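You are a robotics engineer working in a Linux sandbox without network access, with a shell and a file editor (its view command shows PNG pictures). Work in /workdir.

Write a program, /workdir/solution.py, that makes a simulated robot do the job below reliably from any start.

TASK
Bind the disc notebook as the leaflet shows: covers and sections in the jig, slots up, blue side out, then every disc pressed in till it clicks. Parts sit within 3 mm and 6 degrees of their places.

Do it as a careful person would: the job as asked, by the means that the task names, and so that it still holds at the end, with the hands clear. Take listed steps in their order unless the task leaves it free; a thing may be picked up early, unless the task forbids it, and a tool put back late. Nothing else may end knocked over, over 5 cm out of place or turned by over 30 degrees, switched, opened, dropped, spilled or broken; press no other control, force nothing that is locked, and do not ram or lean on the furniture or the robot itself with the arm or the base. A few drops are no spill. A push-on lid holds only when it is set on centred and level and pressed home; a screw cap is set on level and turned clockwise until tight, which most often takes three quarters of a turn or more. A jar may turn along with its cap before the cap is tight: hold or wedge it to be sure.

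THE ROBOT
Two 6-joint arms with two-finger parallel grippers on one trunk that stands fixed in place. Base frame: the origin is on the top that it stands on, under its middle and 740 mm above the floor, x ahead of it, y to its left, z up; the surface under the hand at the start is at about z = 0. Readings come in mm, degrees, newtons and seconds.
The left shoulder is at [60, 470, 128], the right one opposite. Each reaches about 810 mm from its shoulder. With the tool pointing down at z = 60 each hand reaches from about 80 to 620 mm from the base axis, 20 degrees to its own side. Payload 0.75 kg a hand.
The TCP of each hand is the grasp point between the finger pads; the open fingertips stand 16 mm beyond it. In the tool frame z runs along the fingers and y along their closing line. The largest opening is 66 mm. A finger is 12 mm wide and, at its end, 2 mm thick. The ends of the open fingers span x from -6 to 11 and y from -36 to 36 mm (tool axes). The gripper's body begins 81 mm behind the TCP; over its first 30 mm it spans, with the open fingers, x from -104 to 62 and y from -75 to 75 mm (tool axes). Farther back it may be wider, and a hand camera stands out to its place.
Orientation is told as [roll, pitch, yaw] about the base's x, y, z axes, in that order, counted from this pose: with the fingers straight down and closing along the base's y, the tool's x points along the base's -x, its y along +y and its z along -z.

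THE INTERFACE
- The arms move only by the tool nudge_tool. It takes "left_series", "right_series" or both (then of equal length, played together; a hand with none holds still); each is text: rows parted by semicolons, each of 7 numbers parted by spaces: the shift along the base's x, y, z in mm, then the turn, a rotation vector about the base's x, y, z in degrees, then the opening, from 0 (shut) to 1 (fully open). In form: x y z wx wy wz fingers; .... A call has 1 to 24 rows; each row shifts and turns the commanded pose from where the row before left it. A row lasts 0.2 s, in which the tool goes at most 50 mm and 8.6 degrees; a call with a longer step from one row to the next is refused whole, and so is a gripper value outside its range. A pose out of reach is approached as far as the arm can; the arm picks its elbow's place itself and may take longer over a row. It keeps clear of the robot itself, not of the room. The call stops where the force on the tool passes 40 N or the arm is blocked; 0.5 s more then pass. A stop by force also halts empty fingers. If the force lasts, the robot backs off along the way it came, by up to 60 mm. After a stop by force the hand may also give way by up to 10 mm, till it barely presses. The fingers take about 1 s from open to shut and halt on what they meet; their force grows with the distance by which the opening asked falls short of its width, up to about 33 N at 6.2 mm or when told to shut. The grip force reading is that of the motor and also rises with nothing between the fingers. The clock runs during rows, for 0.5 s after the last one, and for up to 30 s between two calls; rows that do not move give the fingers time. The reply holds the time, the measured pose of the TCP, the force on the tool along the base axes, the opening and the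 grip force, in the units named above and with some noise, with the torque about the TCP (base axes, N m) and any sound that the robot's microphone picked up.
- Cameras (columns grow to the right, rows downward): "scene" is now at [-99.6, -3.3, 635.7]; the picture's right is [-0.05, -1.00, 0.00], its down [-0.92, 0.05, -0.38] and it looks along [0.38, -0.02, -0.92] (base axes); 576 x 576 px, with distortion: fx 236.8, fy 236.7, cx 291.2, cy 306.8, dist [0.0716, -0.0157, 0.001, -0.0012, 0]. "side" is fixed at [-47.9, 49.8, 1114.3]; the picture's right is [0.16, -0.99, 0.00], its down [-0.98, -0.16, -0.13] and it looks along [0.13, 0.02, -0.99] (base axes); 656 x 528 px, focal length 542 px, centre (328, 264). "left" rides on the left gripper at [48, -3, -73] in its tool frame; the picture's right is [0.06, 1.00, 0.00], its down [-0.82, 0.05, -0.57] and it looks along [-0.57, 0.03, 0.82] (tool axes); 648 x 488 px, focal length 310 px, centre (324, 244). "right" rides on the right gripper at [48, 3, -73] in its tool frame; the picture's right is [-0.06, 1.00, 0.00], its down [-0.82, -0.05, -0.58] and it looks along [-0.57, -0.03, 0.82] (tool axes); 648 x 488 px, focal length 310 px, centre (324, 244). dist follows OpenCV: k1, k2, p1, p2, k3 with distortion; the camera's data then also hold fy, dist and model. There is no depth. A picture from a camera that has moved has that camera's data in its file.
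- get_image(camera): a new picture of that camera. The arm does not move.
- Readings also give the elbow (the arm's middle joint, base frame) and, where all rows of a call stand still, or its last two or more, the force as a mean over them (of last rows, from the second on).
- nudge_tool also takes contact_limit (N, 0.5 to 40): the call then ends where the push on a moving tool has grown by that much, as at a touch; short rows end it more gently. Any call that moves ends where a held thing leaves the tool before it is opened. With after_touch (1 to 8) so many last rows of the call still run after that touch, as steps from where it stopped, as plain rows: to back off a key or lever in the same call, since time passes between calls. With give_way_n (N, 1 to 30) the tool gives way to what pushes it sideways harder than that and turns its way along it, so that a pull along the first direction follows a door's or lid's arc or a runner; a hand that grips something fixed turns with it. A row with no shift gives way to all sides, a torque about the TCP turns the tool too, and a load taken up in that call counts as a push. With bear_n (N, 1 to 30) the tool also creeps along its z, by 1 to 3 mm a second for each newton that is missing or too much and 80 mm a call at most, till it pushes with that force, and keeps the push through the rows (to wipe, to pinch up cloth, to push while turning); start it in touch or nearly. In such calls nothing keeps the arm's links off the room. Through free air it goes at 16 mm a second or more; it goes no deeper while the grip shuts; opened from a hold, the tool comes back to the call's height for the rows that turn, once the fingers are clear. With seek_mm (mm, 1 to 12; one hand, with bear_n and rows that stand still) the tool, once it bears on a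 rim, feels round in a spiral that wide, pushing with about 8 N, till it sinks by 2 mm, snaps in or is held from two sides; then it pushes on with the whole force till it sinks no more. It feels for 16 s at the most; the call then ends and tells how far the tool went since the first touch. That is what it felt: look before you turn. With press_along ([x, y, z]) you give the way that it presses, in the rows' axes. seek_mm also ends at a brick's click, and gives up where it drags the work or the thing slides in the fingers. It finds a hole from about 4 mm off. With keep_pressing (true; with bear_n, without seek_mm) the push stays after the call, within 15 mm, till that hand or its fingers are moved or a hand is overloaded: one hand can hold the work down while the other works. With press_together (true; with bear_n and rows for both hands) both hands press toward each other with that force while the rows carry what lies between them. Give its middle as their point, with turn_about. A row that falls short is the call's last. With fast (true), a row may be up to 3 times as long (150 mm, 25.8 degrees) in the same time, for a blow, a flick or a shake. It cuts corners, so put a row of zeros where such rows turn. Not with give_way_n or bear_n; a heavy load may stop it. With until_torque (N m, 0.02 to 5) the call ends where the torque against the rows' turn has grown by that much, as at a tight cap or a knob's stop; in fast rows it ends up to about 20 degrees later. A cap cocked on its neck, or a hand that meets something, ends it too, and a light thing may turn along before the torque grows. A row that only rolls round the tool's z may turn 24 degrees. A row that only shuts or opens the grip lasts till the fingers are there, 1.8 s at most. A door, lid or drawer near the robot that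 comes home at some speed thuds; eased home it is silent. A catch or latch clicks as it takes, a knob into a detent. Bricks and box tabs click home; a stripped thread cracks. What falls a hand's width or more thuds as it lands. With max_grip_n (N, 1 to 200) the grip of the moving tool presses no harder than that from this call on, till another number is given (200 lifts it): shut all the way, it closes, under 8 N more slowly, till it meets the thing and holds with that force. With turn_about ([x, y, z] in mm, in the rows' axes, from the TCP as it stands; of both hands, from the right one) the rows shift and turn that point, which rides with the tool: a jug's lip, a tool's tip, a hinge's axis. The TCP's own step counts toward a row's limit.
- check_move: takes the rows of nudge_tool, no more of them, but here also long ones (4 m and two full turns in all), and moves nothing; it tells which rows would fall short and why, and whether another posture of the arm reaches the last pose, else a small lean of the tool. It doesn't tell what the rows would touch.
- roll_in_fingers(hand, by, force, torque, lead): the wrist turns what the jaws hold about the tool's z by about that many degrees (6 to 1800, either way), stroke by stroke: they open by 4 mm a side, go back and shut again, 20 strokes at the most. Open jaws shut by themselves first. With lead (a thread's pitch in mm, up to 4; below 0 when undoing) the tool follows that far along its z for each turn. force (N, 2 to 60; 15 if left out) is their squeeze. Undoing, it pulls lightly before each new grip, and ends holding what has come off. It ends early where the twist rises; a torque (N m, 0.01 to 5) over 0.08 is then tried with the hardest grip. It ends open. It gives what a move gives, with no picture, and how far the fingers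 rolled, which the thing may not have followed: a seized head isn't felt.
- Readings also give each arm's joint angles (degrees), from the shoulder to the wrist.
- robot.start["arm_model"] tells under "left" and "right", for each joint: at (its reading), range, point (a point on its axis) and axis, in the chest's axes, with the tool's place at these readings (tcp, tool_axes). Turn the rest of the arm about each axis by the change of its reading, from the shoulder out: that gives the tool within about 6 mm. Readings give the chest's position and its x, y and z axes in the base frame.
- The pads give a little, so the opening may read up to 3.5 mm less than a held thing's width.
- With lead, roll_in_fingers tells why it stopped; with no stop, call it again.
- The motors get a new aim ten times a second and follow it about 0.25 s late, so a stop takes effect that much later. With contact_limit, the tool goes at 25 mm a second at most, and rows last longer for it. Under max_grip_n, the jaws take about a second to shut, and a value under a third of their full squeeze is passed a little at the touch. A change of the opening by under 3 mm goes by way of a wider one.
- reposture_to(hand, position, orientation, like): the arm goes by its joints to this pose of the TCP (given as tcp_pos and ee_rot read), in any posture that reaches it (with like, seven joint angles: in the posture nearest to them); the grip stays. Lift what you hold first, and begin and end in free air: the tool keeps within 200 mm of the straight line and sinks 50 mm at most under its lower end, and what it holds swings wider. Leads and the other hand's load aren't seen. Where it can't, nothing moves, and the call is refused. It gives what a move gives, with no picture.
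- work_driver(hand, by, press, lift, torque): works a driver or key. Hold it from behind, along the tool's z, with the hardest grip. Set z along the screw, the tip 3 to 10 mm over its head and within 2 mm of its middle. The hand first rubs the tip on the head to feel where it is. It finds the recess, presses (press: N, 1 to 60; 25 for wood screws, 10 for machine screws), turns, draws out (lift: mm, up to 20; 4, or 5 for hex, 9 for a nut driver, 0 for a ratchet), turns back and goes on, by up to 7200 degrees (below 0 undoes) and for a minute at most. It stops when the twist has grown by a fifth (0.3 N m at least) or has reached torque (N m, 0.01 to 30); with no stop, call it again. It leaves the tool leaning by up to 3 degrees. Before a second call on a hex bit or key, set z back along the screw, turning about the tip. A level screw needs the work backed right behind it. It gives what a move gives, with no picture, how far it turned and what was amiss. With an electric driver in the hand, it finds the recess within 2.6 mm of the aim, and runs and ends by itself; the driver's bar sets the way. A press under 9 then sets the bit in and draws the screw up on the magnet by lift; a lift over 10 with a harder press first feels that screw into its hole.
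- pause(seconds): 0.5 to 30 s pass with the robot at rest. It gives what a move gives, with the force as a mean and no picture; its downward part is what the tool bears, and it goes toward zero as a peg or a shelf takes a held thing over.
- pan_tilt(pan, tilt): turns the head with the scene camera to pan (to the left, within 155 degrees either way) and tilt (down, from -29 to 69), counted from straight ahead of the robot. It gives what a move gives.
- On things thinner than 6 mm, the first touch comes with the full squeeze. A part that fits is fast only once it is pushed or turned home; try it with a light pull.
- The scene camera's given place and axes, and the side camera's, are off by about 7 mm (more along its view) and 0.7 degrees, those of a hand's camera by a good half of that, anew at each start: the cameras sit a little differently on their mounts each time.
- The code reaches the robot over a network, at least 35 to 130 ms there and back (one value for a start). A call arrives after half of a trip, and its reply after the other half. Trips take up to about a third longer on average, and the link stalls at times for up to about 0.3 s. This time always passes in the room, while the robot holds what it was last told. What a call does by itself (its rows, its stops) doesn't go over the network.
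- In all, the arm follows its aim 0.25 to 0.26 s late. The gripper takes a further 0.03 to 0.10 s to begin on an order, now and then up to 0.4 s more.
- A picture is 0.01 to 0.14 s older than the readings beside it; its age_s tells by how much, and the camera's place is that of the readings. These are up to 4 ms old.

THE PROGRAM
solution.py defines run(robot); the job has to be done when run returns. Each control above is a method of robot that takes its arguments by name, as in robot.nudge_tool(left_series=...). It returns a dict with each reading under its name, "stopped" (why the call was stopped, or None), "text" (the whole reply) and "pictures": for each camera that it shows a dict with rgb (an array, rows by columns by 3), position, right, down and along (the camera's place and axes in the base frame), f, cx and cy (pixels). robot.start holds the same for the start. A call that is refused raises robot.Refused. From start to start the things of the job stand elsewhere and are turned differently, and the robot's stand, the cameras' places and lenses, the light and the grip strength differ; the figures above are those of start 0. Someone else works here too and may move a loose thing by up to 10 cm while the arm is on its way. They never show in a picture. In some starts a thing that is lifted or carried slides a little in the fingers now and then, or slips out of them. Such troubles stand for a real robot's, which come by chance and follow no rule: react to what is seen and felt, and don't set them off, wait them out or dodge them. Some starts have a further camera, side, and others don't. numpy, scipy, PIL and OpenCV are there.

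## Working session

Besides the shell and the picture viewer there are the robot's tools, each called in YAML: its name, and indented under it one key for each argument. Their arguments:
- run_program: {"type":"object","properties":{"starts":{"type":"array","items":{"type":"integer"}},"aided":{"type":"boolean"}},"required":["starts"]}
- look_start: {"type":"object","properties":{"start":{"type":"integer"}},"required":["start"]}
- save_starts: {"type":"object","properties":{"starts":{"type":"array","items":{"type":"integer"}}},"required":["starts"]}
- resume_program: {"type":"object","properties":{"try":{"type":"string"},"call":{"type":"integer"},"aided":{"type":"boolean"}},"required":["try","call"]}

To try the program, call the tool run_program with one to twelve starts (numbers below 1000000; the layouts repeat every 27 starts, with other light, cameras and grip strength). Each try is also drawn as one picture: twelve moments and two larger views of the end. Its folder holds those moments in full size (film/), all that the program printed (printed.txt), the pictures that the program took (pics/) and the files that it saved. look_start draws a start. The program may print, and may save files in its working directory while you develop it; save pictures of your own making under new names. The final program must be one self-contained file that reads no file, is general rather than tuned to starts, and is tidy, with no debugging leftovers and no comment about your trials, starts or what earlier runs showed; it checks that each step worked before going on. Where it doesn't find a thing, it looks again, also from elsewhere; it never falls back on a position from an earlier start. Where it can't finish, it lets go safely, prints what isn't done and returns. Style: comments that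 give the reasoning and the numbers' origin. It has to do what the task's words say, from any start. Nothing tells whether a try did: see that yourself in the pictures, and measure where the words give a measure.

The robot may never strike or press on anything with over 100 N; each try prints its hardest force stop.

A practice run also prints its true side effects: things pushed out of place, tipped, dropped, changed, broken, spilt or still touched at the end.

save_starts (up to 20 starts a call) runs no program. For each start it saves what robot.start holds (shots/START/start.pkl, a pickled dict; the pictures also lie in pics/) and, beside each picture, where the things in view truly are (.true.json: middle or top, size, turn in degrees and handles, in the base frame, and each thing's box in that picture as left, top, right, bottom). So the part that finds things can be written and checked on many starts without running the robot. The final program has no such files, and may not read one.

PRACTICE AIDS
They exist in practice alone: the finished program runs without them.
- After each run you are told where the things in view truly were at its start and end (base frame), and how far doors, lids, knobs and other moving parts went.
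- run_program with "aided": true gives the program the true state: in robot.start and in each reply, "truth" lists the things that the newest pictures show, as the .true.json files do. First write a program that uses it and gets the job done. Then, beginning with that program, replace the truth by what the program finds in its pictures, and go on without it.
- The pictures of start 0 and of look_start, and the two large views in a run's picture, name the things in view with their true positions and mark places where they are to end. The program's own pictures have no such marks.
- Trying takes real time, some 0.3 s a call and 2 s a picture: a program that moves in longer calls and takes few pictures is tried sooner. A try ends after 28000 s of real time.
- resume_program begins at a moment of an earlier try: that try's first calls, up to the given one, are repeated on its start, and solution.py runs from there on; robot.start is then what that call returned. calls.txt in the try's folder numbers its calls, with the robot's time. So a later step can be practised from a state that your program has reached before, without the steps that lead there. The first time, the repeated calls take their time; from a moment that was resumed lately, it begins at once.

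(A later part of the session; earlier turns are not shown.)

View /workdir/pics/ov0.png

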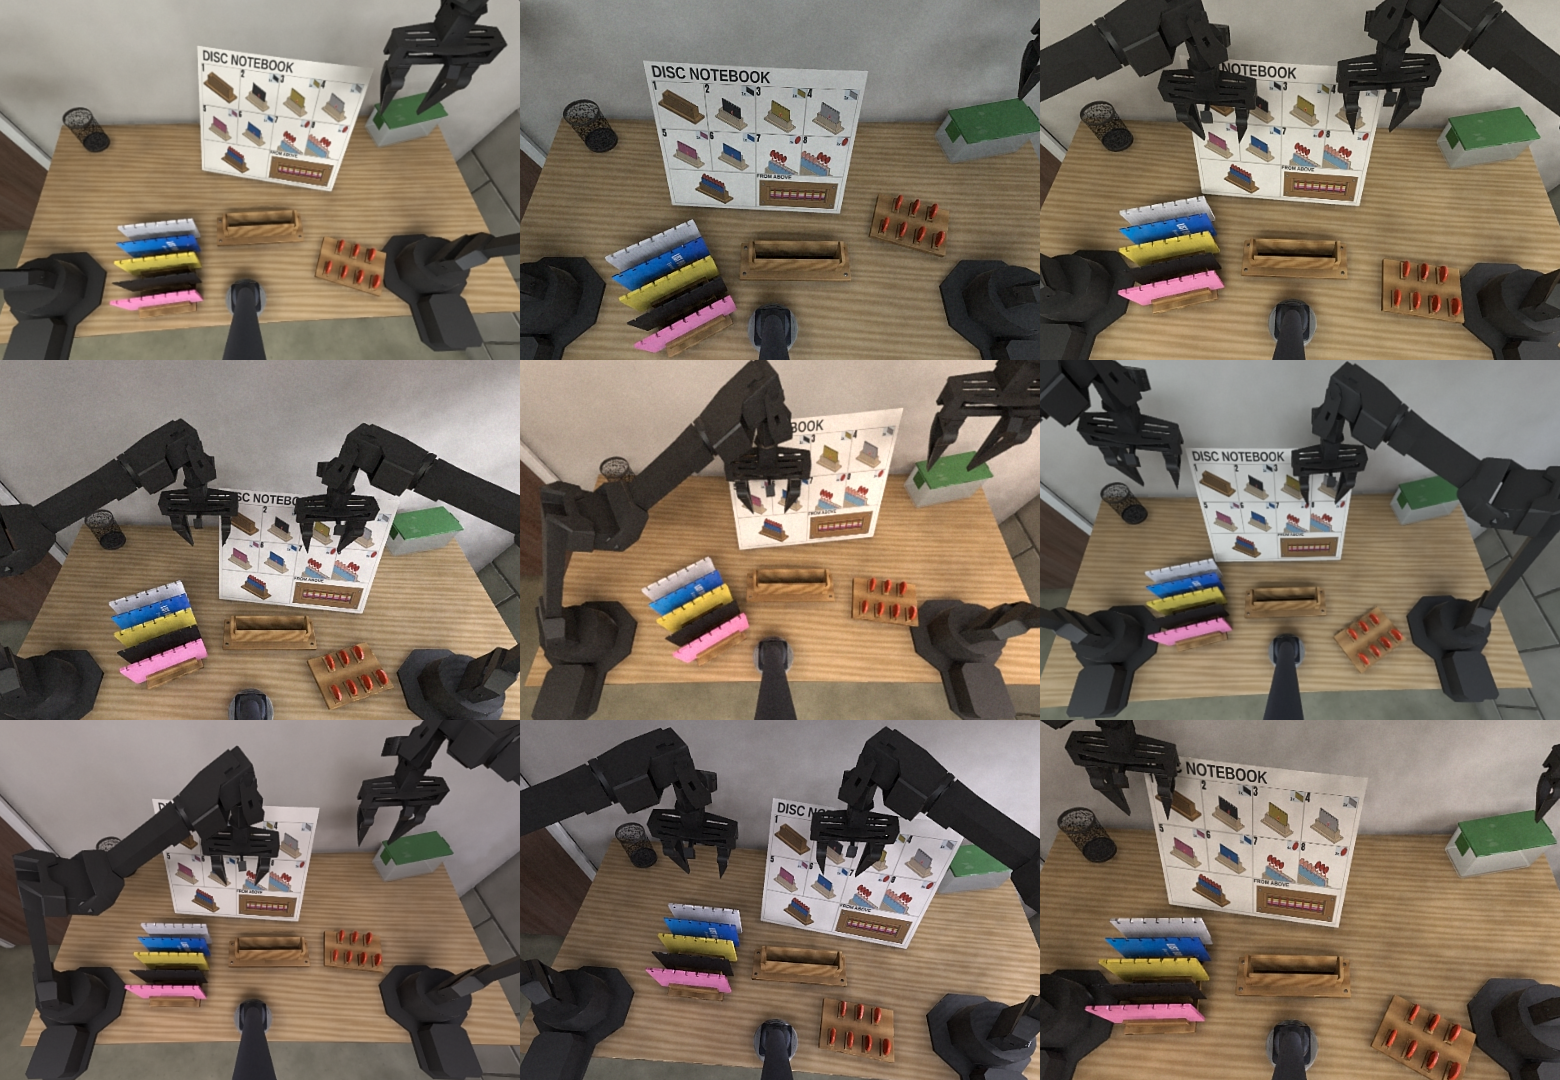

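View /workdir/pics/leaf0.png

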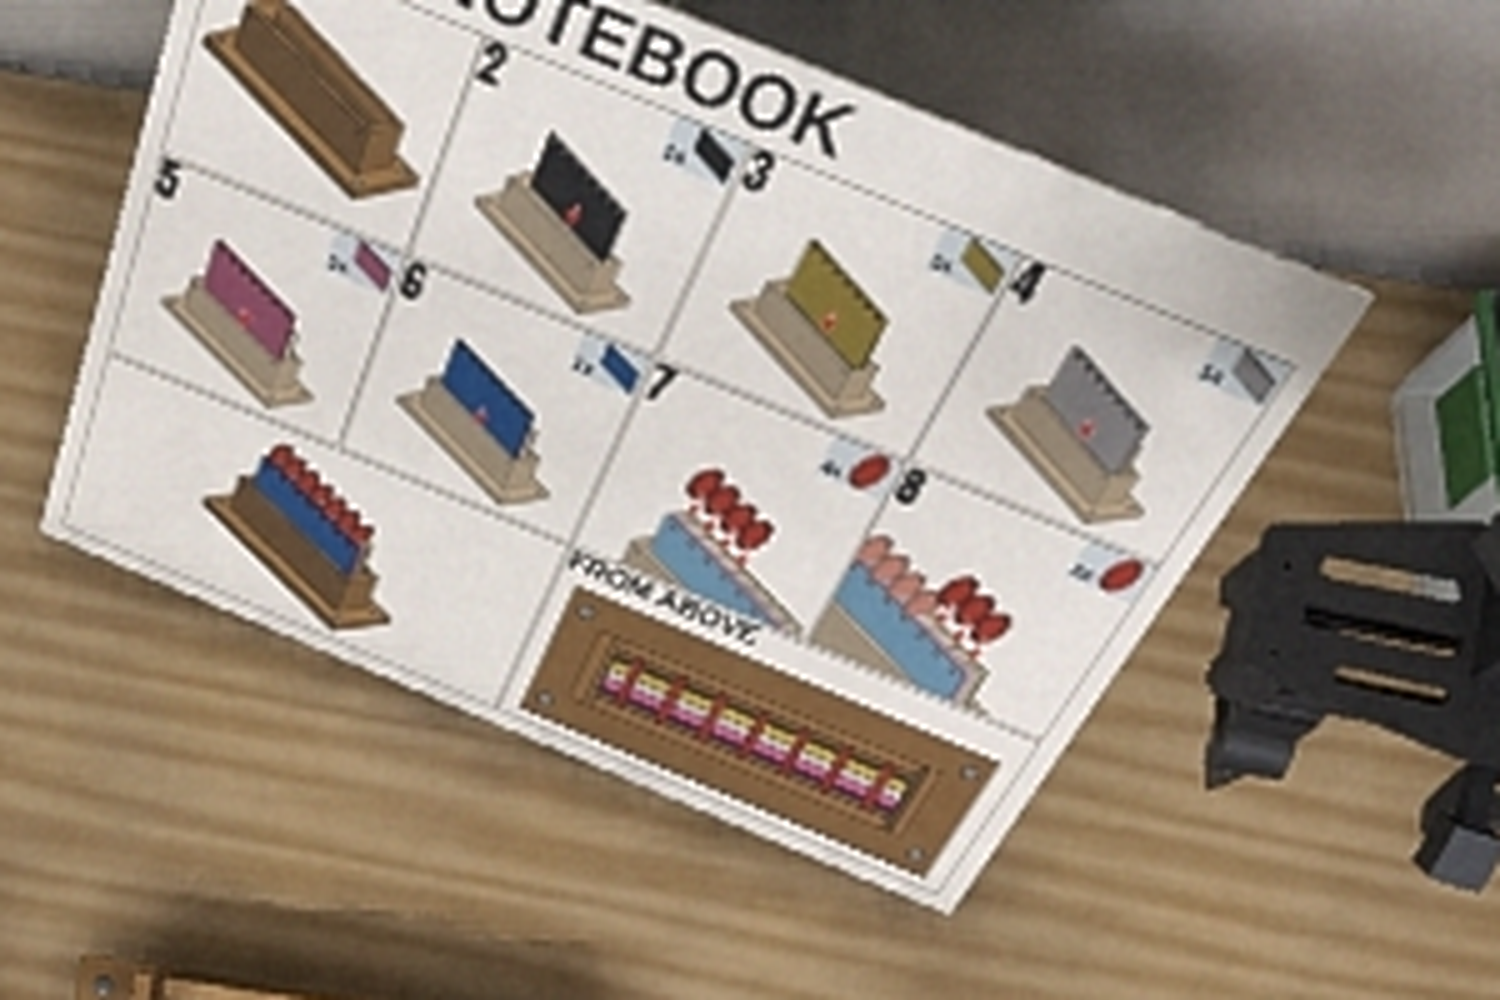

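View /workdir/pics/ov1.png

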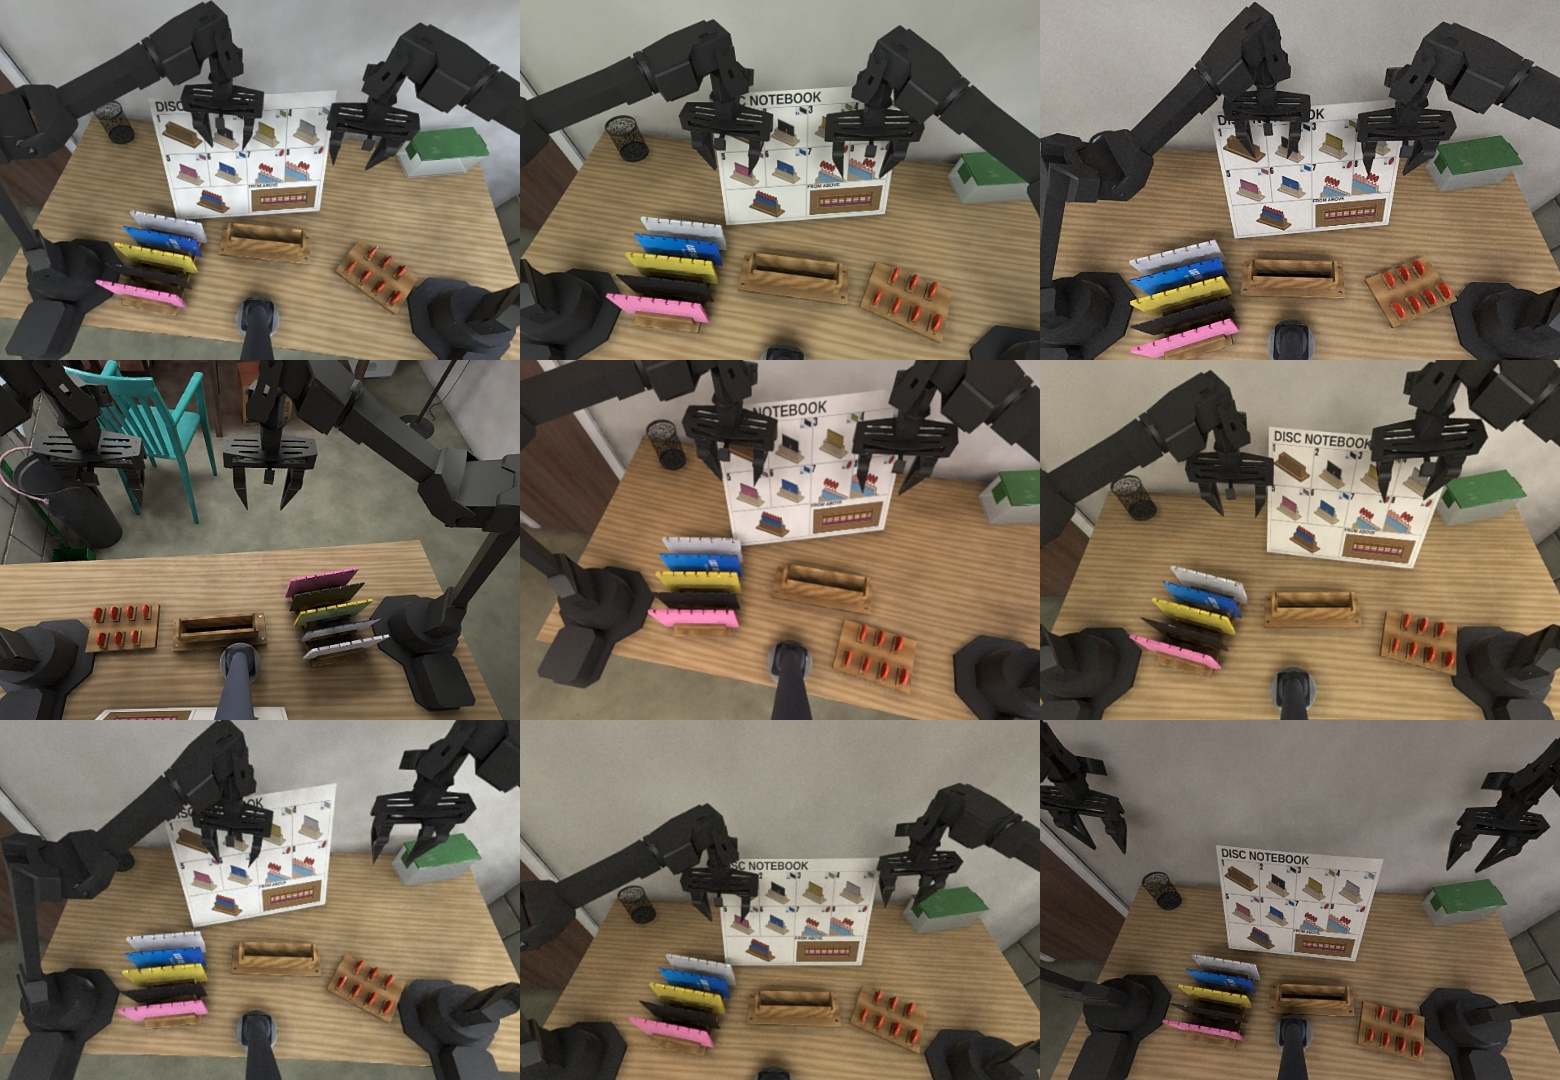

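View /workdir/pics/ov2.png

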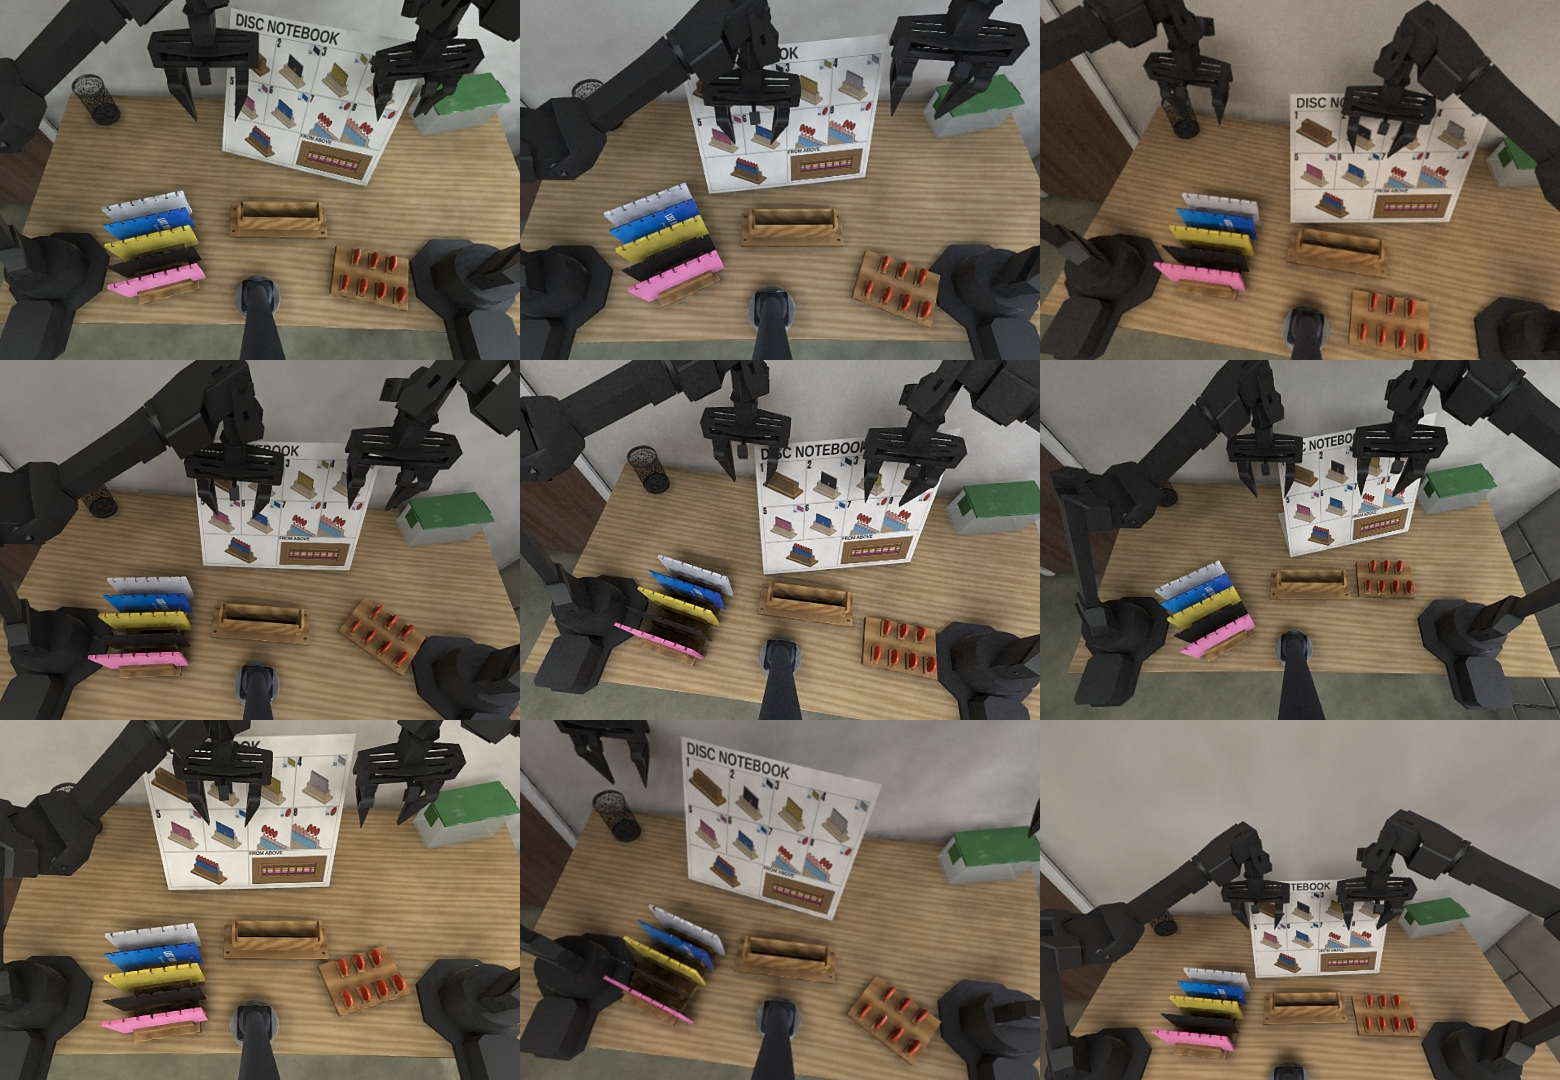

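```bash
cd /workdir; python3 - <<'E'
import json,os,pickle
names=set()
for i in range(27):
    t={}
    for c in ['scene','side','left','right']:
        f=f'/workdir/shots/{i}/pics/000_{c}.true.json'
        if os.path.exists(f):
            for th in json.load(open(f))['things']:
                t[th['name']]=th; names.add(th['name'])
    d=pickle.load(open(f'shots/{i}/start.pkl','rb'))
    s=f"{i} {'side' if 'side' in d['pictures'] else '    '} "
    for n in ['yellow leaf section','disc stand','disc notebook leaflet']+[n for n in t if 'jig' in n]:
        if n in t: s+=f"{n[:6]} {t[n]['centre'][:2]} {t[n]['yaw']} | "
    print(s, d['left_tcp_pos'], d['right_tcp_pos'], d['chest position'], d['head pan, tilt'], d['arm_model']['left']['point'][0], d['pictures']['scene']['f'], d['pictures']['left']['f'])
print(names)
E
```

```text
0 side yellow [94.0, 204.0] -86.0 | disc s [82.0, -290.0] -111.0 | disc n [472.0, -106.0] -105.0 |  [300.3, 469.6, 316.3] [283.7, -308.1, 322.4] [0.1, -0.0, 128.1] [-3.1, 67.6] [60.0, 470.0, -48.0] 236.8 309.5
1 side yellow [82.0, 198.0] -61.0 | disc s [255.0, -329.0] -108.0 |  [396.6, 471.5, 300.8] [332.0, -422.2, 307.9] [0.1, 0.0, 128.0] [0.2, 66.3] [60.0, 470.0, -48.0] 293.4 309.5
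2 side yellow [146.0, 268.0] -75.0 | disc s [92.0, -289.0] -96.0 | disc n [422.0, 38.0] -93.0 |  [319.5, 150.4, 236.0] [327.4, -131.0, 257.1] [0.1, 0.2, 128.0] [1.4, 65.3] [60.0, 470.0, -48.0] 283.7 309.5
3 side yellow [191.0, 229.0] -67.0 | disc s [96.0, -245.0] -72.0 | disc n [393.0, -125.0] -97.0 |  [337.8, 101.2, 235.0] [314.4, -160.4, 236.4] [0.1, -0.1, 127.8] [-0.2, 59.2] [60.0, 470.0, -48.0] 252.7 309.5
4 side yellow [116.0, 189.0] -58.0 | disc s [159.0, -310.0] -99.0 | disc n [454.0, -97.0] -84.0 |  [288.0, 10.7, 234.5] [284.0, -308.4, 330.4] [-0.1, -0.0, 127.9] [-0.9, 69.1] [60.0, 470.0, -48.0] 237.9 309.5
5 side yellow [144.0, 265.0] -77.0 | disc n [407.0, 18.0] -91.0 |  [329.5, 258.6, 289.3] [337.2, -101.0, 234.8] [-0.1, -0.1, 127.8] [-1.7, 68.8] [60.0, 470.0, -48.0] 219.9 309.5
6 side yellow [154.0, 219.0] -91.0 | disc s [212.0, -310.0] -97.0 | disc n [441.0, 47.0] -95.0 |  [286.6, 27.8, 234.5] [371.3, -287.9, 265.1] [0.1, 0.1, 128.0] [0.1, 67.2] [60.0, 470.0, -48.0] 218.3 309.5
7 side yellow [211.0, 208.0] -92.0 | disc s [52.0, -193.0] -96.0 | disc n [414.0, -153.0] -99.0 |  [306.3, 176.6, 236.2] [334.2, -110.2, 235.4] [0.3, -0.2, 127.9] [4.8, 64.5] [60.0, 470.0, -48.0] 260.1 309.5
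8 side yellow [141.0, 273.0] -88.0 | disc n [411.0, 89.0] -98.0 |  [385.2, 267.7, 236.5] [395.2, -468.4, 229.3] [0.1, 0.1, 127.9] [1.5, 65.4] [60.0, 470.0, -48.0] 300.0 309.5
9 side yellow [108.0, 256.0] -95.0 | disc s [152.0, -295.0] -124.0 | disc n [390.0, 74.0] -79.0 |  [335.6, 108.4, 234.7] [313.4, -163.0, 236.0] [0.0, -0.0, 128.0] [6.3, 64.7] [60.0, 470.0, -48.0] 254.2 309.5
10 side yellow [168.0, 258.0] -89.0 | disc s [192.0, -251.0] -108.0 | disc n [476.0, 7.0] -77.0 |  [323.1, 142.2, 235.4] [339.4, -93.4, 234.8] [0.2, 0.1, 127.9] [7.7, 59.4] [60.0, 470.0, -48.0] 297.8 309.5
11 side yellow [88.0, 229.0] -72.0 | disc s [137.0, -280.0] -66.0 | disc n [391.0, -37.0] -82.0 |  [349.9, 48.3, 234.4] [304.7, -178.3, 236.9] [0.0, 0.0, 128.0] [2.0, 61.9] [60.0, 470.0, -48.0] 267.9 309.5
12 side yellow [103.0, -239.0] 97.0 | disc s [127.0, 302.0] 89.0 |  [289.9, 204.0, 279.6] [278.8, -72.1, 274.2] [-0.0, 0.0, 127.9] [-4.1, 67.3] [60.0, 470.0, -48.0] 236.5 309.5
13 side yellow [139.0, 238.0] -79.0 | disc s [63.0, -191.0] -97.0 | disc n [449.0, 36.0] -71.0 |  [309.0, 172.6, 236.3] [334.1, -109.9, 234.8] [-0.1, -0.1, 128.0] [11.1, 68.8] [60.0, 470.0, -48.0] 263.8 309.5
14 side yellow [165.0, 229.0] -106.0 | disc s [123.0, -309.0] -106.0 | disc n [466.0, -146.0] -99.0 |  [334.2, 113.3, 235.5] [295.0, -196.0, 305.4] [-0.1, -0.1, 128.2] [-0.7, 63.8] [60.0, 470.0, -48.0] 268.3 309.5
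15 side yellow [125.0, 225.0] -82.0 | disc s [134.0, -291.0] -120.0 | disc n [455.0, 17.0] -76.0 |  [346.6, 64.0, 234.2] [325.6, -262.8, 266.0] [0.2, 0.1, 128.2] [1.6, 66.5] [60.0, 470.0, -48.0] 242.9 309.5
16 side yellow [204.0, 221.0] -101.0 | disc s [189.0, -300.0] -115.0 | disc n [451.0, -52.0] -89.0 |  [332.8, 116.7, 235.0] [385.6, -287.2, 236.6] [-0.1, -0.1, 127.8] [1.0, 55.8] [60.0, 470.0, -48.0] 246.3 309.5
17 side yellow [84.0, 211.0] -98.0 |  [396.0, 468.3, 267.7] [369.3, -385.3, 274.0] [0.0, 0.0, 127.8] [2.4, 65.1] [60.0, 470.0, -48.0] 221.7 309.5
18 side yellow [114.0, 237.0] -74.0 | disc s [63.0, -266.0] -102.0 | disc n [469.0, -119.0] -106.0 |  [279.2, 72.5, 283.2] [327.0, -259.7, 236.9] [-0.0, 0.0, 128.0] [0.7, 68.8] [60.0, 470.0, -48.0] 261.5 309.5
19 side yellow [147.0, 231.0] -64.0 | disc s [59.0, -282.0] -112.0 | disc n [432.0, -33.0] -83.0 |  [286.5, 29.3, 234.2] [269.5, -230.0, 314.6] [-0.1, 0.2, 128.0] [-0.7, 67.5] [60.0, 470.0, -48.0] 281.1 309.5
20 side yellow [158.0, 245.0] -88.0 | disc s [54.0, -181.0] -90.0 | disc n [408.0, -107.0] -80.0 |  [365.9, 287.1, 236.5] [343.0, -76.5, 234.5] [0.0, 0.0, 128.1] [10.0, 64.0] [60.0, 470.0, -48.0] 276.8 309.5
21 side yellow [117.0, 262.0] -83.0 | disc s [153.0, -303.0] -126.0 | disc n [429.0, -28.0] -87.0 |  [280.2, 70.1, 271.2] [301.6, -184.6, 292.9] [0.1, -0.2, 128.1] [4.7, 65.3] [60.0, 470.0, -48.0] 257.3 309.5
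22 side yellow [81.0, 252.0] -101.0 | disc s [75.0, -289.0] -93.0 | disc n [374.0, -106.0] -76.0 |  [334.3, 113.4, 235.0] [315.3, -159.5, 236.1] [-0.1, -0.1, 128.0] [7.9, 68.8] [60.0, 470.0, -48.0] 239.2 309.5
23 side yellow [104.0, 237.0] -59.0 | disc s [229.0, -287.0] -92.0 | disc n [460.0, -167.0] -75.0 |  [348.4, 57.9, 233.9] [304.4, -179.0, 277.3] [-0.2, -0.0, 128.2] [0.3, 68.8] [60.0, 470.0, -48.0] 218.3 309.5
24 side yellow [91.0, 202.0] -81.0 | disc s [110.0, -248.0] -72.0 | disc n [458.0, 18.0] -88.0 |  [349.0, 53.2, 234.1] [347.3, -231.9, 236.9] [0.0, -0.2, 128.2] [1.1, 68.9] [60.0, 470.0, -48.0] 283.9 309.5
25 side yellow [91.0, 266.0] -109.0 |  [425.3, 371.3, 236.5] [395.1, -470.1, 229.6] [-0.3, 0.0, 128.0] [7.9, 68.8] [60.0, 470.0, -48.0] 267.8 309.5
26 side yellow [190.0, 220.0] -98.0 | disc s [184.0, -285.0] -91.0 | disc n [426.0, -99.0] -88.0 |  [346.4, 67.9, 234.1] [303.7, -180.7, 266.2] [-0.0, -0.0, 128.1] [-1.2, 54.4] [60.0, 470.0, -48.0] 219.5 309.5
{'box lid', 'sheet rack', 'left clip', 'clip box', 'white leaf section', 'black back cover', 'binding disc', 'blue front cover', 'disc stand', 'right clip', 'disc notebook leaflet', 'yellow leaf section', 'pen pot', 'pink leaf section'}
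```

look_start:
  start: 12

```text
time_s: 0.0
left_tcp_pos: [289.9, 204.0, 279.6]
left_ee_rot: [0.9, 0.6, -0.2]
left_contact_force: [0.2, 0.6, -0.4]
left_ft_torque: [0.02, -0.02, 0.02]
left_opening: 66.0
left_grip_force: 0.1
left_joint angles: [49.2, 0.0, 0.0, 80.2, -0.1, 100.9, 49.0]
left_elbow: [99.1, 424.9, 428.1]
right_tcp_pos: [278.8, -72.1, 274.2]
right_ee_rot: [-1.1, 0.6, 0.4]
right_contact_force: [-0.1, -1.0, 0.2]
right_ft_torque: [0.03, -0.01, -0.01]
right_opening: 66.0
right_grip_force: 0.0
right_joint angles: [61.2, 23.4, 0.0, 48.2, 0.0, 109.7, 60.7]
right_elbow: [144.1, -317.9, 379.9]
chest position: [-0.0, 0.0, 127.9]
chest axes: [[1.0, -0.0002, 0.0], [0.0002, 1.0, 0.0], [0.0, 0.0, 1.0]]
head pan, tilt: [-4.1, 67.3]
pictures: runs/003_start12/pics/000_scene.png, runs/003_start12/pics/000_right.png, runs/003_start12/pics/000_left.png, runs/003_start12/pics/000_side.png
```

```bash
cd /workdir; python3 -c "
from PIL import Image
W=Image.new('RGB',(656*2,528*2))
for k,i in enumerate([1,12,10,23]):
    W.paste(Image.open(f'shots/{i}/pics/000_side.png'),((k%2)*656,(k//2)*528))
W.save('pics/sides.png')
W=Image.new('RGB',(648*2,488*2))
for k,(i,c) in enumerate([(4,'left'),(12,'right'),(10,'right'),(12,'left')]):
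    W.paste(Image.open(f'shots/{i}/pics/000_{c}.png'),((k%2)*648,(k//2)*488))
W.save('pics/hands.png')
"
```

```text
(no output)
```

View /workdir/pics/sides.png

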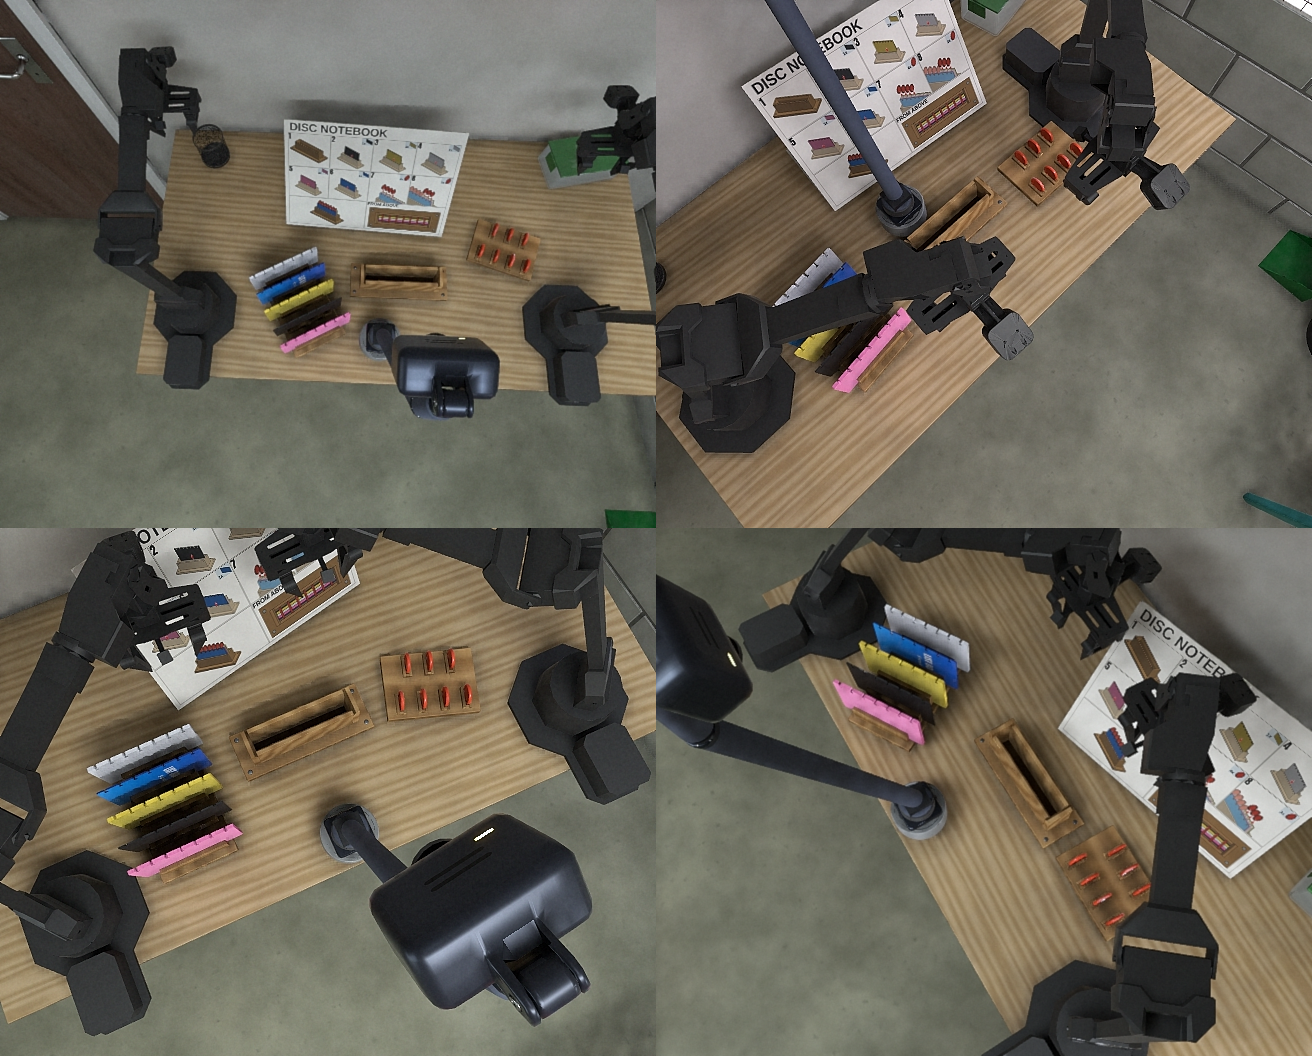

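View /workdir/pics/hands.png

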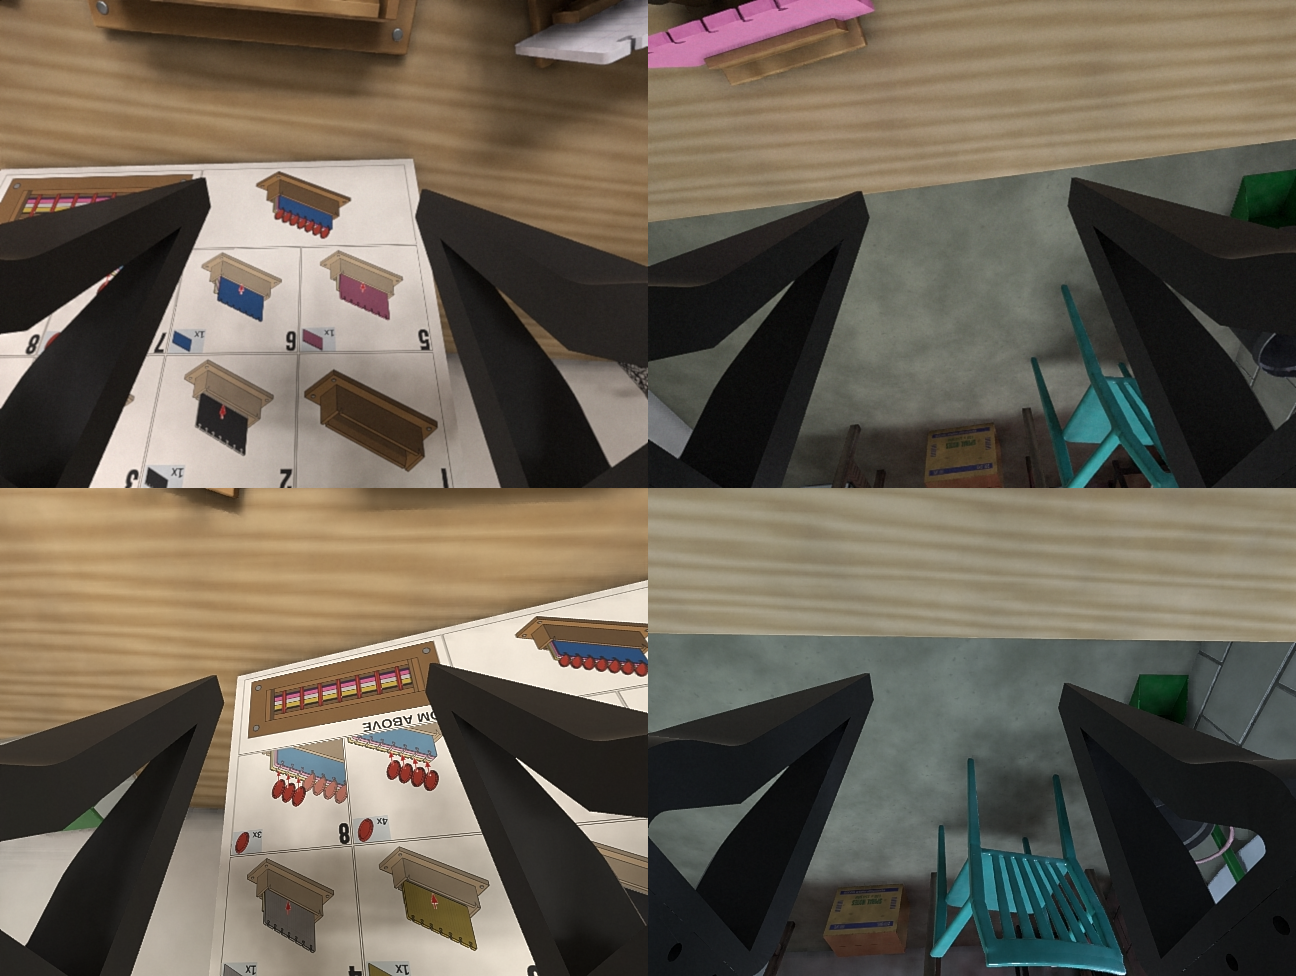

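View /workdir/runs/003_start12/pics/000_scene.png

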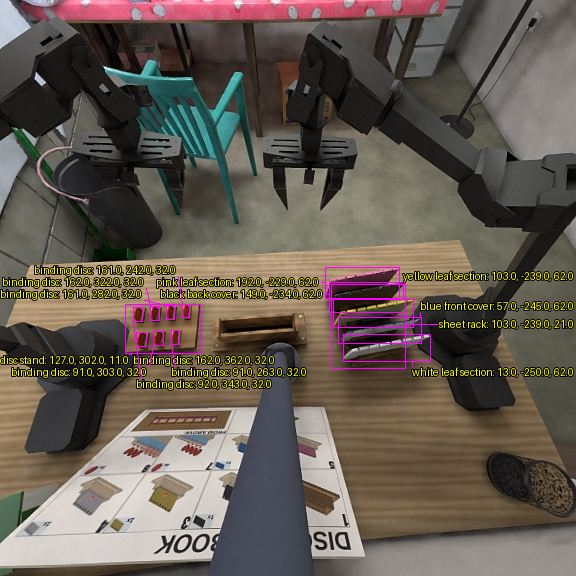

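```bash
cd /workdir; ls -R runs | head -30; python3 -c "
from PIL import Image
a=Image.open('shots/10/pics/000_side.png').crop((200,130,400,280)).resize((1200,900),Image.BICUBIC)
a.save('pics/j1.png')
b=Image.open('shots/10/pics/000_right.png').crop((230,130,470,300)).rotate(180).resize((1440,1020),Image.BICUBIC)
b.save('pics/j2.png')
"; python3 -c "import cv2, scipy, numpy; print(cv2.__version__, scipy.__version__, numpy.__version__)"; pip list 2>/dev/null
```

```text
runs:
003_start12

runs/003_start12:
pics

runs/003_start12/pics:
000_left.json
000_left.png
000_right.json
000_right.png
000_scene.json
000_scene.png
000_side.json
000_side.png
4.12.0 1.16.1 2.3.5
```

View /workdir/pics/j2.png

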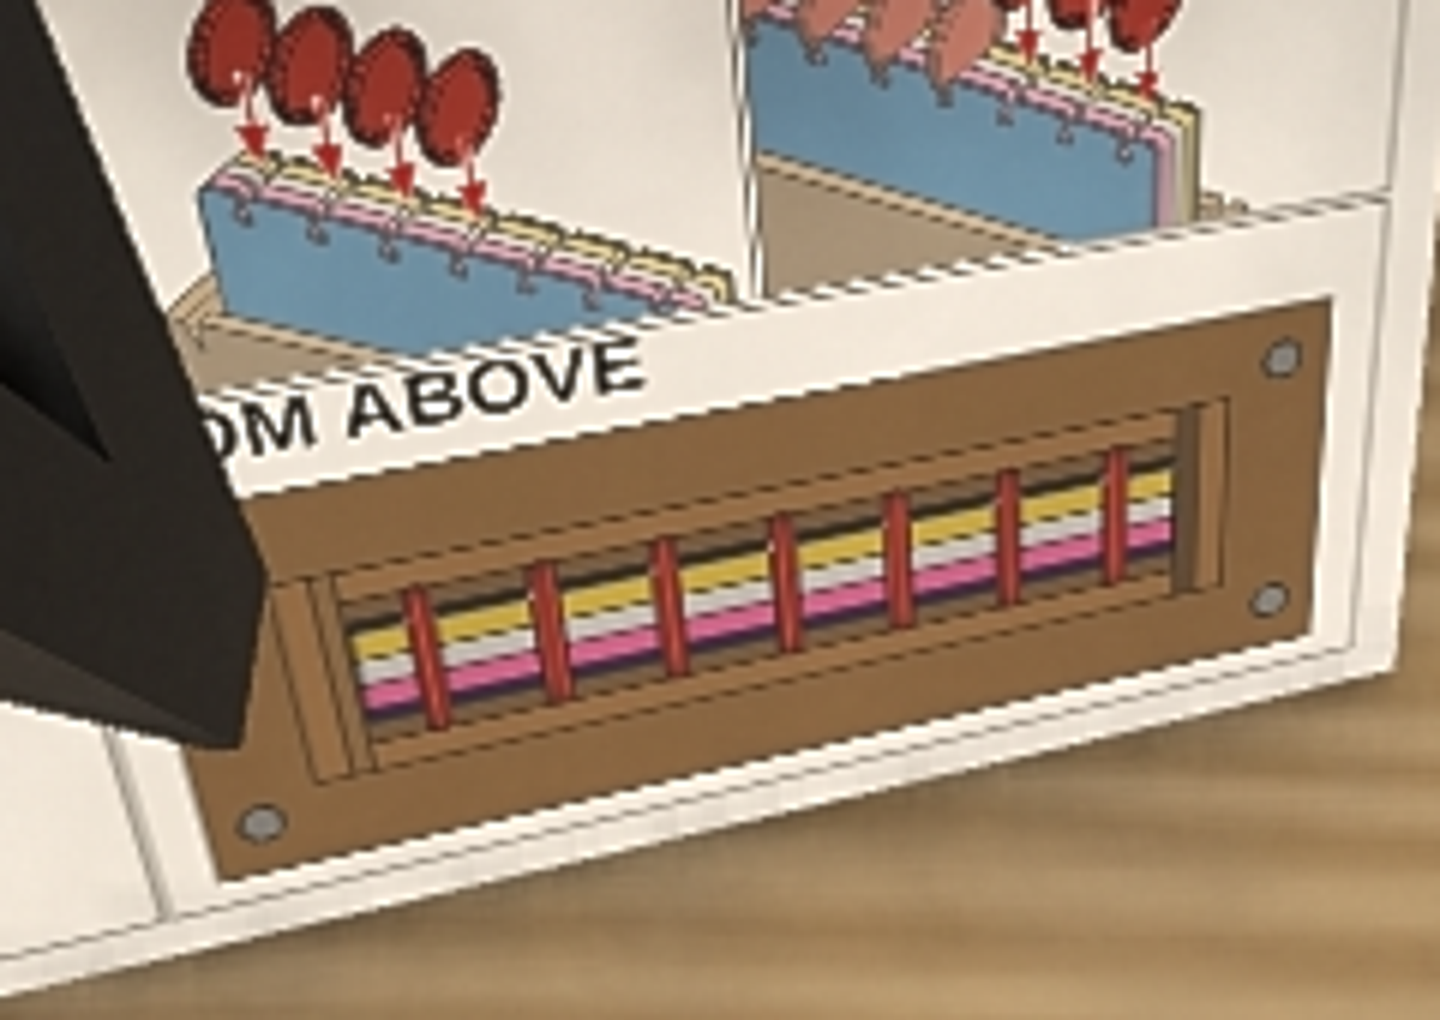

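```bash
mkdir -p /workdir/dev; cd /workdir; cat > dev/base.py <<'E'
import numpy as np, pickle, time
from scipy.spatial.transform import Rotation as Rot
R0=np.diag([-1.,1,-1])
def rpy2R(e): return Rot.from_euler('xyz',e,degrees=True).as_matrix()@R0
class Bot:
    def __init__(s,robot):
        s.r=robot; s.last=robot.start; s.log=[]; s.n=0
        s.open={'left':1.,'right':1.}
    def pose(s,h):
        return np.array(s.last[h+'_tcp_pos']), rpy2R(s.last[h+'_ee_rot'])
    def call(s,name,**k):
        r=getattr(s.r,name)(**k); s.n+=1
        if 'left_tcp_pos' in r: s.last=r
        s.log.append((name,k,r))
        return r
    def show(s,h,tag=''):
        r=s.last
        print(s.n,tag,'t',r['time_s'],r[h+'_tcp_pos'],r[h+'_ee_rot'],'F',r[h+'_contact_force'],'op',r[h+'_opening'],r[h+'_grip_force'],'q',r[h+'_joint angles'],r['stopped'], list(r.get('pictures',{})))
    def rel(s,h,d,w=(0,0,0),o=None,step=35,astep=7,hold=0,**k):
        if o is not None: s.open[h]=o
        d=np.array(d,float); w=np.array(w,float)
        n=int(max(1,np.ceil(np.linalg.norm(d)/step),np.ceil(np.linalg.norm(w)/astep)))
        rows=[list(d/n)+list(w/n)+[s.open[h]]]*n+[[0]*6+[s.open[h]]]*hold
        while rows:
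            r=s.call('nudge_tool',**{h+'_series':'; '.join(' '.join('%.3f'%v for v in x) for x in rows[:24])},**k)
            rows=rows[24:]
            if r['stopped']: break
        return r
    def goto(s,h,p,e=None,R=None,**k):
        p0,Rm=s.pose(h)
        if R is None: R=Rm if e is None else rpy2R(e)
        return s.rel(h,np.array(p)-p0,Rot.from_matrix(R@Rm.T).as_rotvec(degrees=True),**k)
    def pic(s,c):
        r=s.call('get_image',camera=c); return r['pictures'][c]
    def save(s):
        pickle.dump((s.r.start,s.log),open('log.pkl','wb'))
E
cat dev/base.py > solution.py; cat >> solution.py <<'E'
def run(robot):
    b=Bot(robot)
    print(robot.start.get('truth'))
    r=b.goto('left',[200,200,260],[0,0,-90]); b.show('left'); print(r['text']); print(r.keys())
    b.rel('left',[0,0,0]); b.show('left')
    b.rel('left',[0,0,0]); b.show('left')
    r=b.call('get_image',camera='left'); print(r['text'], r.keys())
    b.goto('left',[160,50,220],[0,0,-90]); b.show('left'); b.pic('left')
    b.goto('left',[160,20,140],[0,0,-90]); b.show('left'); b.pic('left')
    b.goto('left',[160,20,100],[0,0,-90]); b.show('left'); b.pic('left')
    b.goto('left',[160,20,200],[0,0,-90]); b.show('left')
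    b.goto('left',[110,280,200],[0,0,-90]); b.show('left'); b.pic('left')
    b.goto('left',[160,280,200],[0,0,-90],o=0); b.show('left'); b.pic('left')
    b.goto('right',[120,-280,200],[0,0,0]); b.show('right'); b.pic('right')
    b.goto('right',[70,-280,100],[0,0,-20]); b.show('right'); b.pic('right')
    b.goto('right',[70,-280,200],[0,0,0]); b.show('right')
    b.goto('right',[140,-100,160],[0,0,0]); b.show('right'); b.pic('right')
    b.goto('right',[130,-40,120],[0,0,0]); b.show('right'); b.pic('right')
    b.goto('right',[160,-160,120],[0,0,90]); b.show('right'); b.pic('right')
    b.pic('scene'); b.pic('side')
    b.save()
E
```

```text
(no output)
```

run_program:
  starts: [0]
  aided: true

```text
start 0: the program ran to its end; ended at 25 s after 28 calls; force stops 0; side effects: none; picture: runs/004_start0/film.png
truly, at the start (base frame, mm): black back cover middle [48.0, 201.0, 62.0], turned -86.0 degrees; yellow leaf section middle [94.0, 204.0, 62.0], turned -86.0 degrees; white leaf section middle [184.0, 210.0, 62.0], turned -86.0 degrees; pink leaf section middle [4.0, 198.0, 62.0], turned -86.0 degrees; blue front cover middle [140.0, 207.0, 62.0], turned -86.0 degrees; binding disc middle [72.0, -222.0, 32.0], turned -111.0 degrees; binding disc middle [58.0, -259.0, 32.0], turned -111.0 degrees; binding disc middle [43.0, -296.0, 32.0], turned -111.0 degrees; binding disc middle [29.0, -334.0, 32.0], turned -111.0 degrees; binding disc middle [130.0, -266.0, 32.0], turned -111.0 degrees; binding disc middle [116.0, -303.0, 32.0], turned -111.0 degrees; binding disc middle [101.0, -340.0, 32.0], turned -111.0 degrees; disc notebook leaflet middle [472.0, -106.0, 133.0], turned -105.0 degrees; disc stand middle [82.0, -290.0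, 11.0], turned -111.0 degrees; pen pot middle [560.0, 470.0, 49.0], turned -90.0 degrees; left clip middle [539.0, -453.0, 64.0], turned to -0.0 degrees (shut 0.0, open 100.0)
truly, at the end (base frame, mm): black back cover middle [48.0, 201.0, 62.0], turned -86.0 degrees; yellow leaf section middle [94.0, 204.0, 62.0], turned -86.0 degrees; white leaf section middle [184.0, 210.0, 62.0], turned -86.0 degrees; pink leaf section middle [4.0, 198.0, 62.0], turned -86.0 degrees; blue front cover middle [140.0, 207.0, 62.0], turned -86.0 degrees; binding disc middle [72.0, -222.0, 32.0], turned -111.0 degrees; binding disc middle [58.0, -259.0, 32.0], turned -111.0 degrees; binding disc middle [43.0, -296.0, 32.0], turned -111.0 degrees; binding disc middle [29.0, -334.0, 32.0], turned -111.0 degrees; binding disc middle [130.0, -266.0, 32.0], turned -111.0 degrees; binding disc middle [116.0, -303.0, 32.0], turned -111.0 degrees; binding disc middle [101.0, -340.0, 32.0], turned -111.0 degrees; disc stand middle [82.0, -290.0, 11.0], turned -111.0 degrees; sheet rack middle [94.0, 204.0, 21.0], turned -86.0 degrees; disc notebook leaflet middle [472.0, -106.0, 133.0], turned -105.0 degrees
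truly, parts that move: left clip turns from 0 (shut) to 100 (open) degrees: -0 at the start, -0 to -0 on the way, -0 at the end
 axes: [[1.0, 0.0, 0.0], [0.0, 1.0, 0.0], [0.0, 0.0, 1.0]]
head pan, tilt: [-3.1, 67.6]
dict_keys(['stopped', 'text', 'time_s', 'left_tcp_pos', 'left_ee_rot', 'left_contact_force', 'left_ft_torque', 'left_opening', 'left_grip_force', 'left_joint angles', 'left_elbow', 'right_tcp_pos', 'right_ee_rot', 'right_contact_force', 'right_ft_torque', 'right_opening', 'right_grip_force', 'right_joint angles', 'right_elbow', "left joints allow a turn about the tool's z of", 'chest position', 'chest axes', 'head pan, tilt', 'truth', 'pictures'])
2  t 4.0 [199.8, 203.0, 257.9] [-0.7, 0.2, -89.4] F [-1.8, 2.9, -3.5] op 66.0 0.1 q [62.0, -10.5, 0.0, 95.9, 0.5, 95.1, -27.4] None []
3  t 4.7 [199.6, 203.1, 258.4] [-0.7, 0.2, -89.4] F [-1.6, 3.5, -2.6] op 66.0 0.1 q [62.0, -10.5, 0.0, 95.9, 0.5, 95.1, -27.4] None []
taken dict_keys(['stopped', 'text', 'taken', 'truth', 'pictures'])
5  t 6.3 [159.8, 50.9, 217.1] [0.1, 0.4, -90.7] F [-1.1, 6.3, -3.6] op 66.0 0.1 q [76.7, 14.4, 0.0, 73.1, -0.2, 92.9, -14.1] None []
7  t 7.8 [161.1, 17.8, 143.0] [0.3, -0.6, -89.8] F [1.3, -2.6, 2.4] op 66.0 0.0 q [77.5, 21.2, 0.0, 77.1, -0.2, 81.1, -12.4] None []
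9  t 9.0 [160.5, 20.0, 100.9] [0.3, -0.3, -89.9] F [-0.2, 1.6, -0.1] op 66.0 0.0 q [77.5, 22.8, 0.0, 82.8, -0.2, 74.1, -12.4] None []
11  t 10.4 [160.1, 20.4, 188.5] [-0.4, 1.6, -89.9] F [-0.5, 2.4, -3.1] op 66.0 0.0 q [77.4, 21.8, 0.0, 67.5, 0.0, 92.4, -12.5] None []
12  t 12.6 [107.1, 276.8, 212.0] [0.2, -1.5, -90.2] F [-0.7, -4.5, 2.1] op 66.0 0.1 q [76.1, -31.5, 0.0, 122.1, 0.2, 87.9, -14.2] None []
14  t 13.7 [158.1, 285.6, 199.4] [-0.3, 0.1, -90.1] F [-2.2, 1.5, -2.1] op 1.7 0.0 q [61.8, -28.3, 0.0, 122.3, 0.2, 86.2, -28.4] None []
16  t 15.5 [120.7, -281.0, 203.4] [-0.3, -0.3, 0.1] F [1.0, 3.4, 2.8] op 66.0 0.0 q [72.5, -30.4, 0.0, 123.1, -0.3, 87.6, 72.4] None []
18  t 16.9 [69.0, -281.2, 101.7] [0.8, -0.4, -19.8] F [1.6, 0.7, 2.6] op 66.0 0.0 q [87.9, -28.0, 0.0, 141.5, -0.6, 65.9, 107.9] None []
20  t 18.1 [68.4, -281.4, 191.8] [-1.3, -0.1, -0.5] F [-0.9, -0.2, -4.2] op 66.0 0.0 q [87.6, -31.5, 0.0, 125.9, -0.1, 86.8, 88.1] None []
21  t 19.9 [138.6, -102.0, 161.1] [-0.1, 0.1, 0.2] F [-2.3, -5.6, -2.0] op 66.0 0.0 q [77.9, 4.5, 0.0, 97.3, 0.1, 78.3, 77.6] None []
23  t 21.1 [133.6, -40.7, 119.3] [0.0, 0.2, 0.1] F [-0.7, -7.6, -1.7] op 66.0 0.0 q [80.1, 17.3, 0.0, 87.8, 0.3, 74.9, 79.9] None []
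25  t 24.4 [155.7, -155.0, 120.3] [1.9, 1.3, 89.8] F [1.9, 6.6, 0.7] op 66.0 0.1 q [72.2, -0.7, 0.0, 111.9, 1.5, 70.6, -18.1] None []
```

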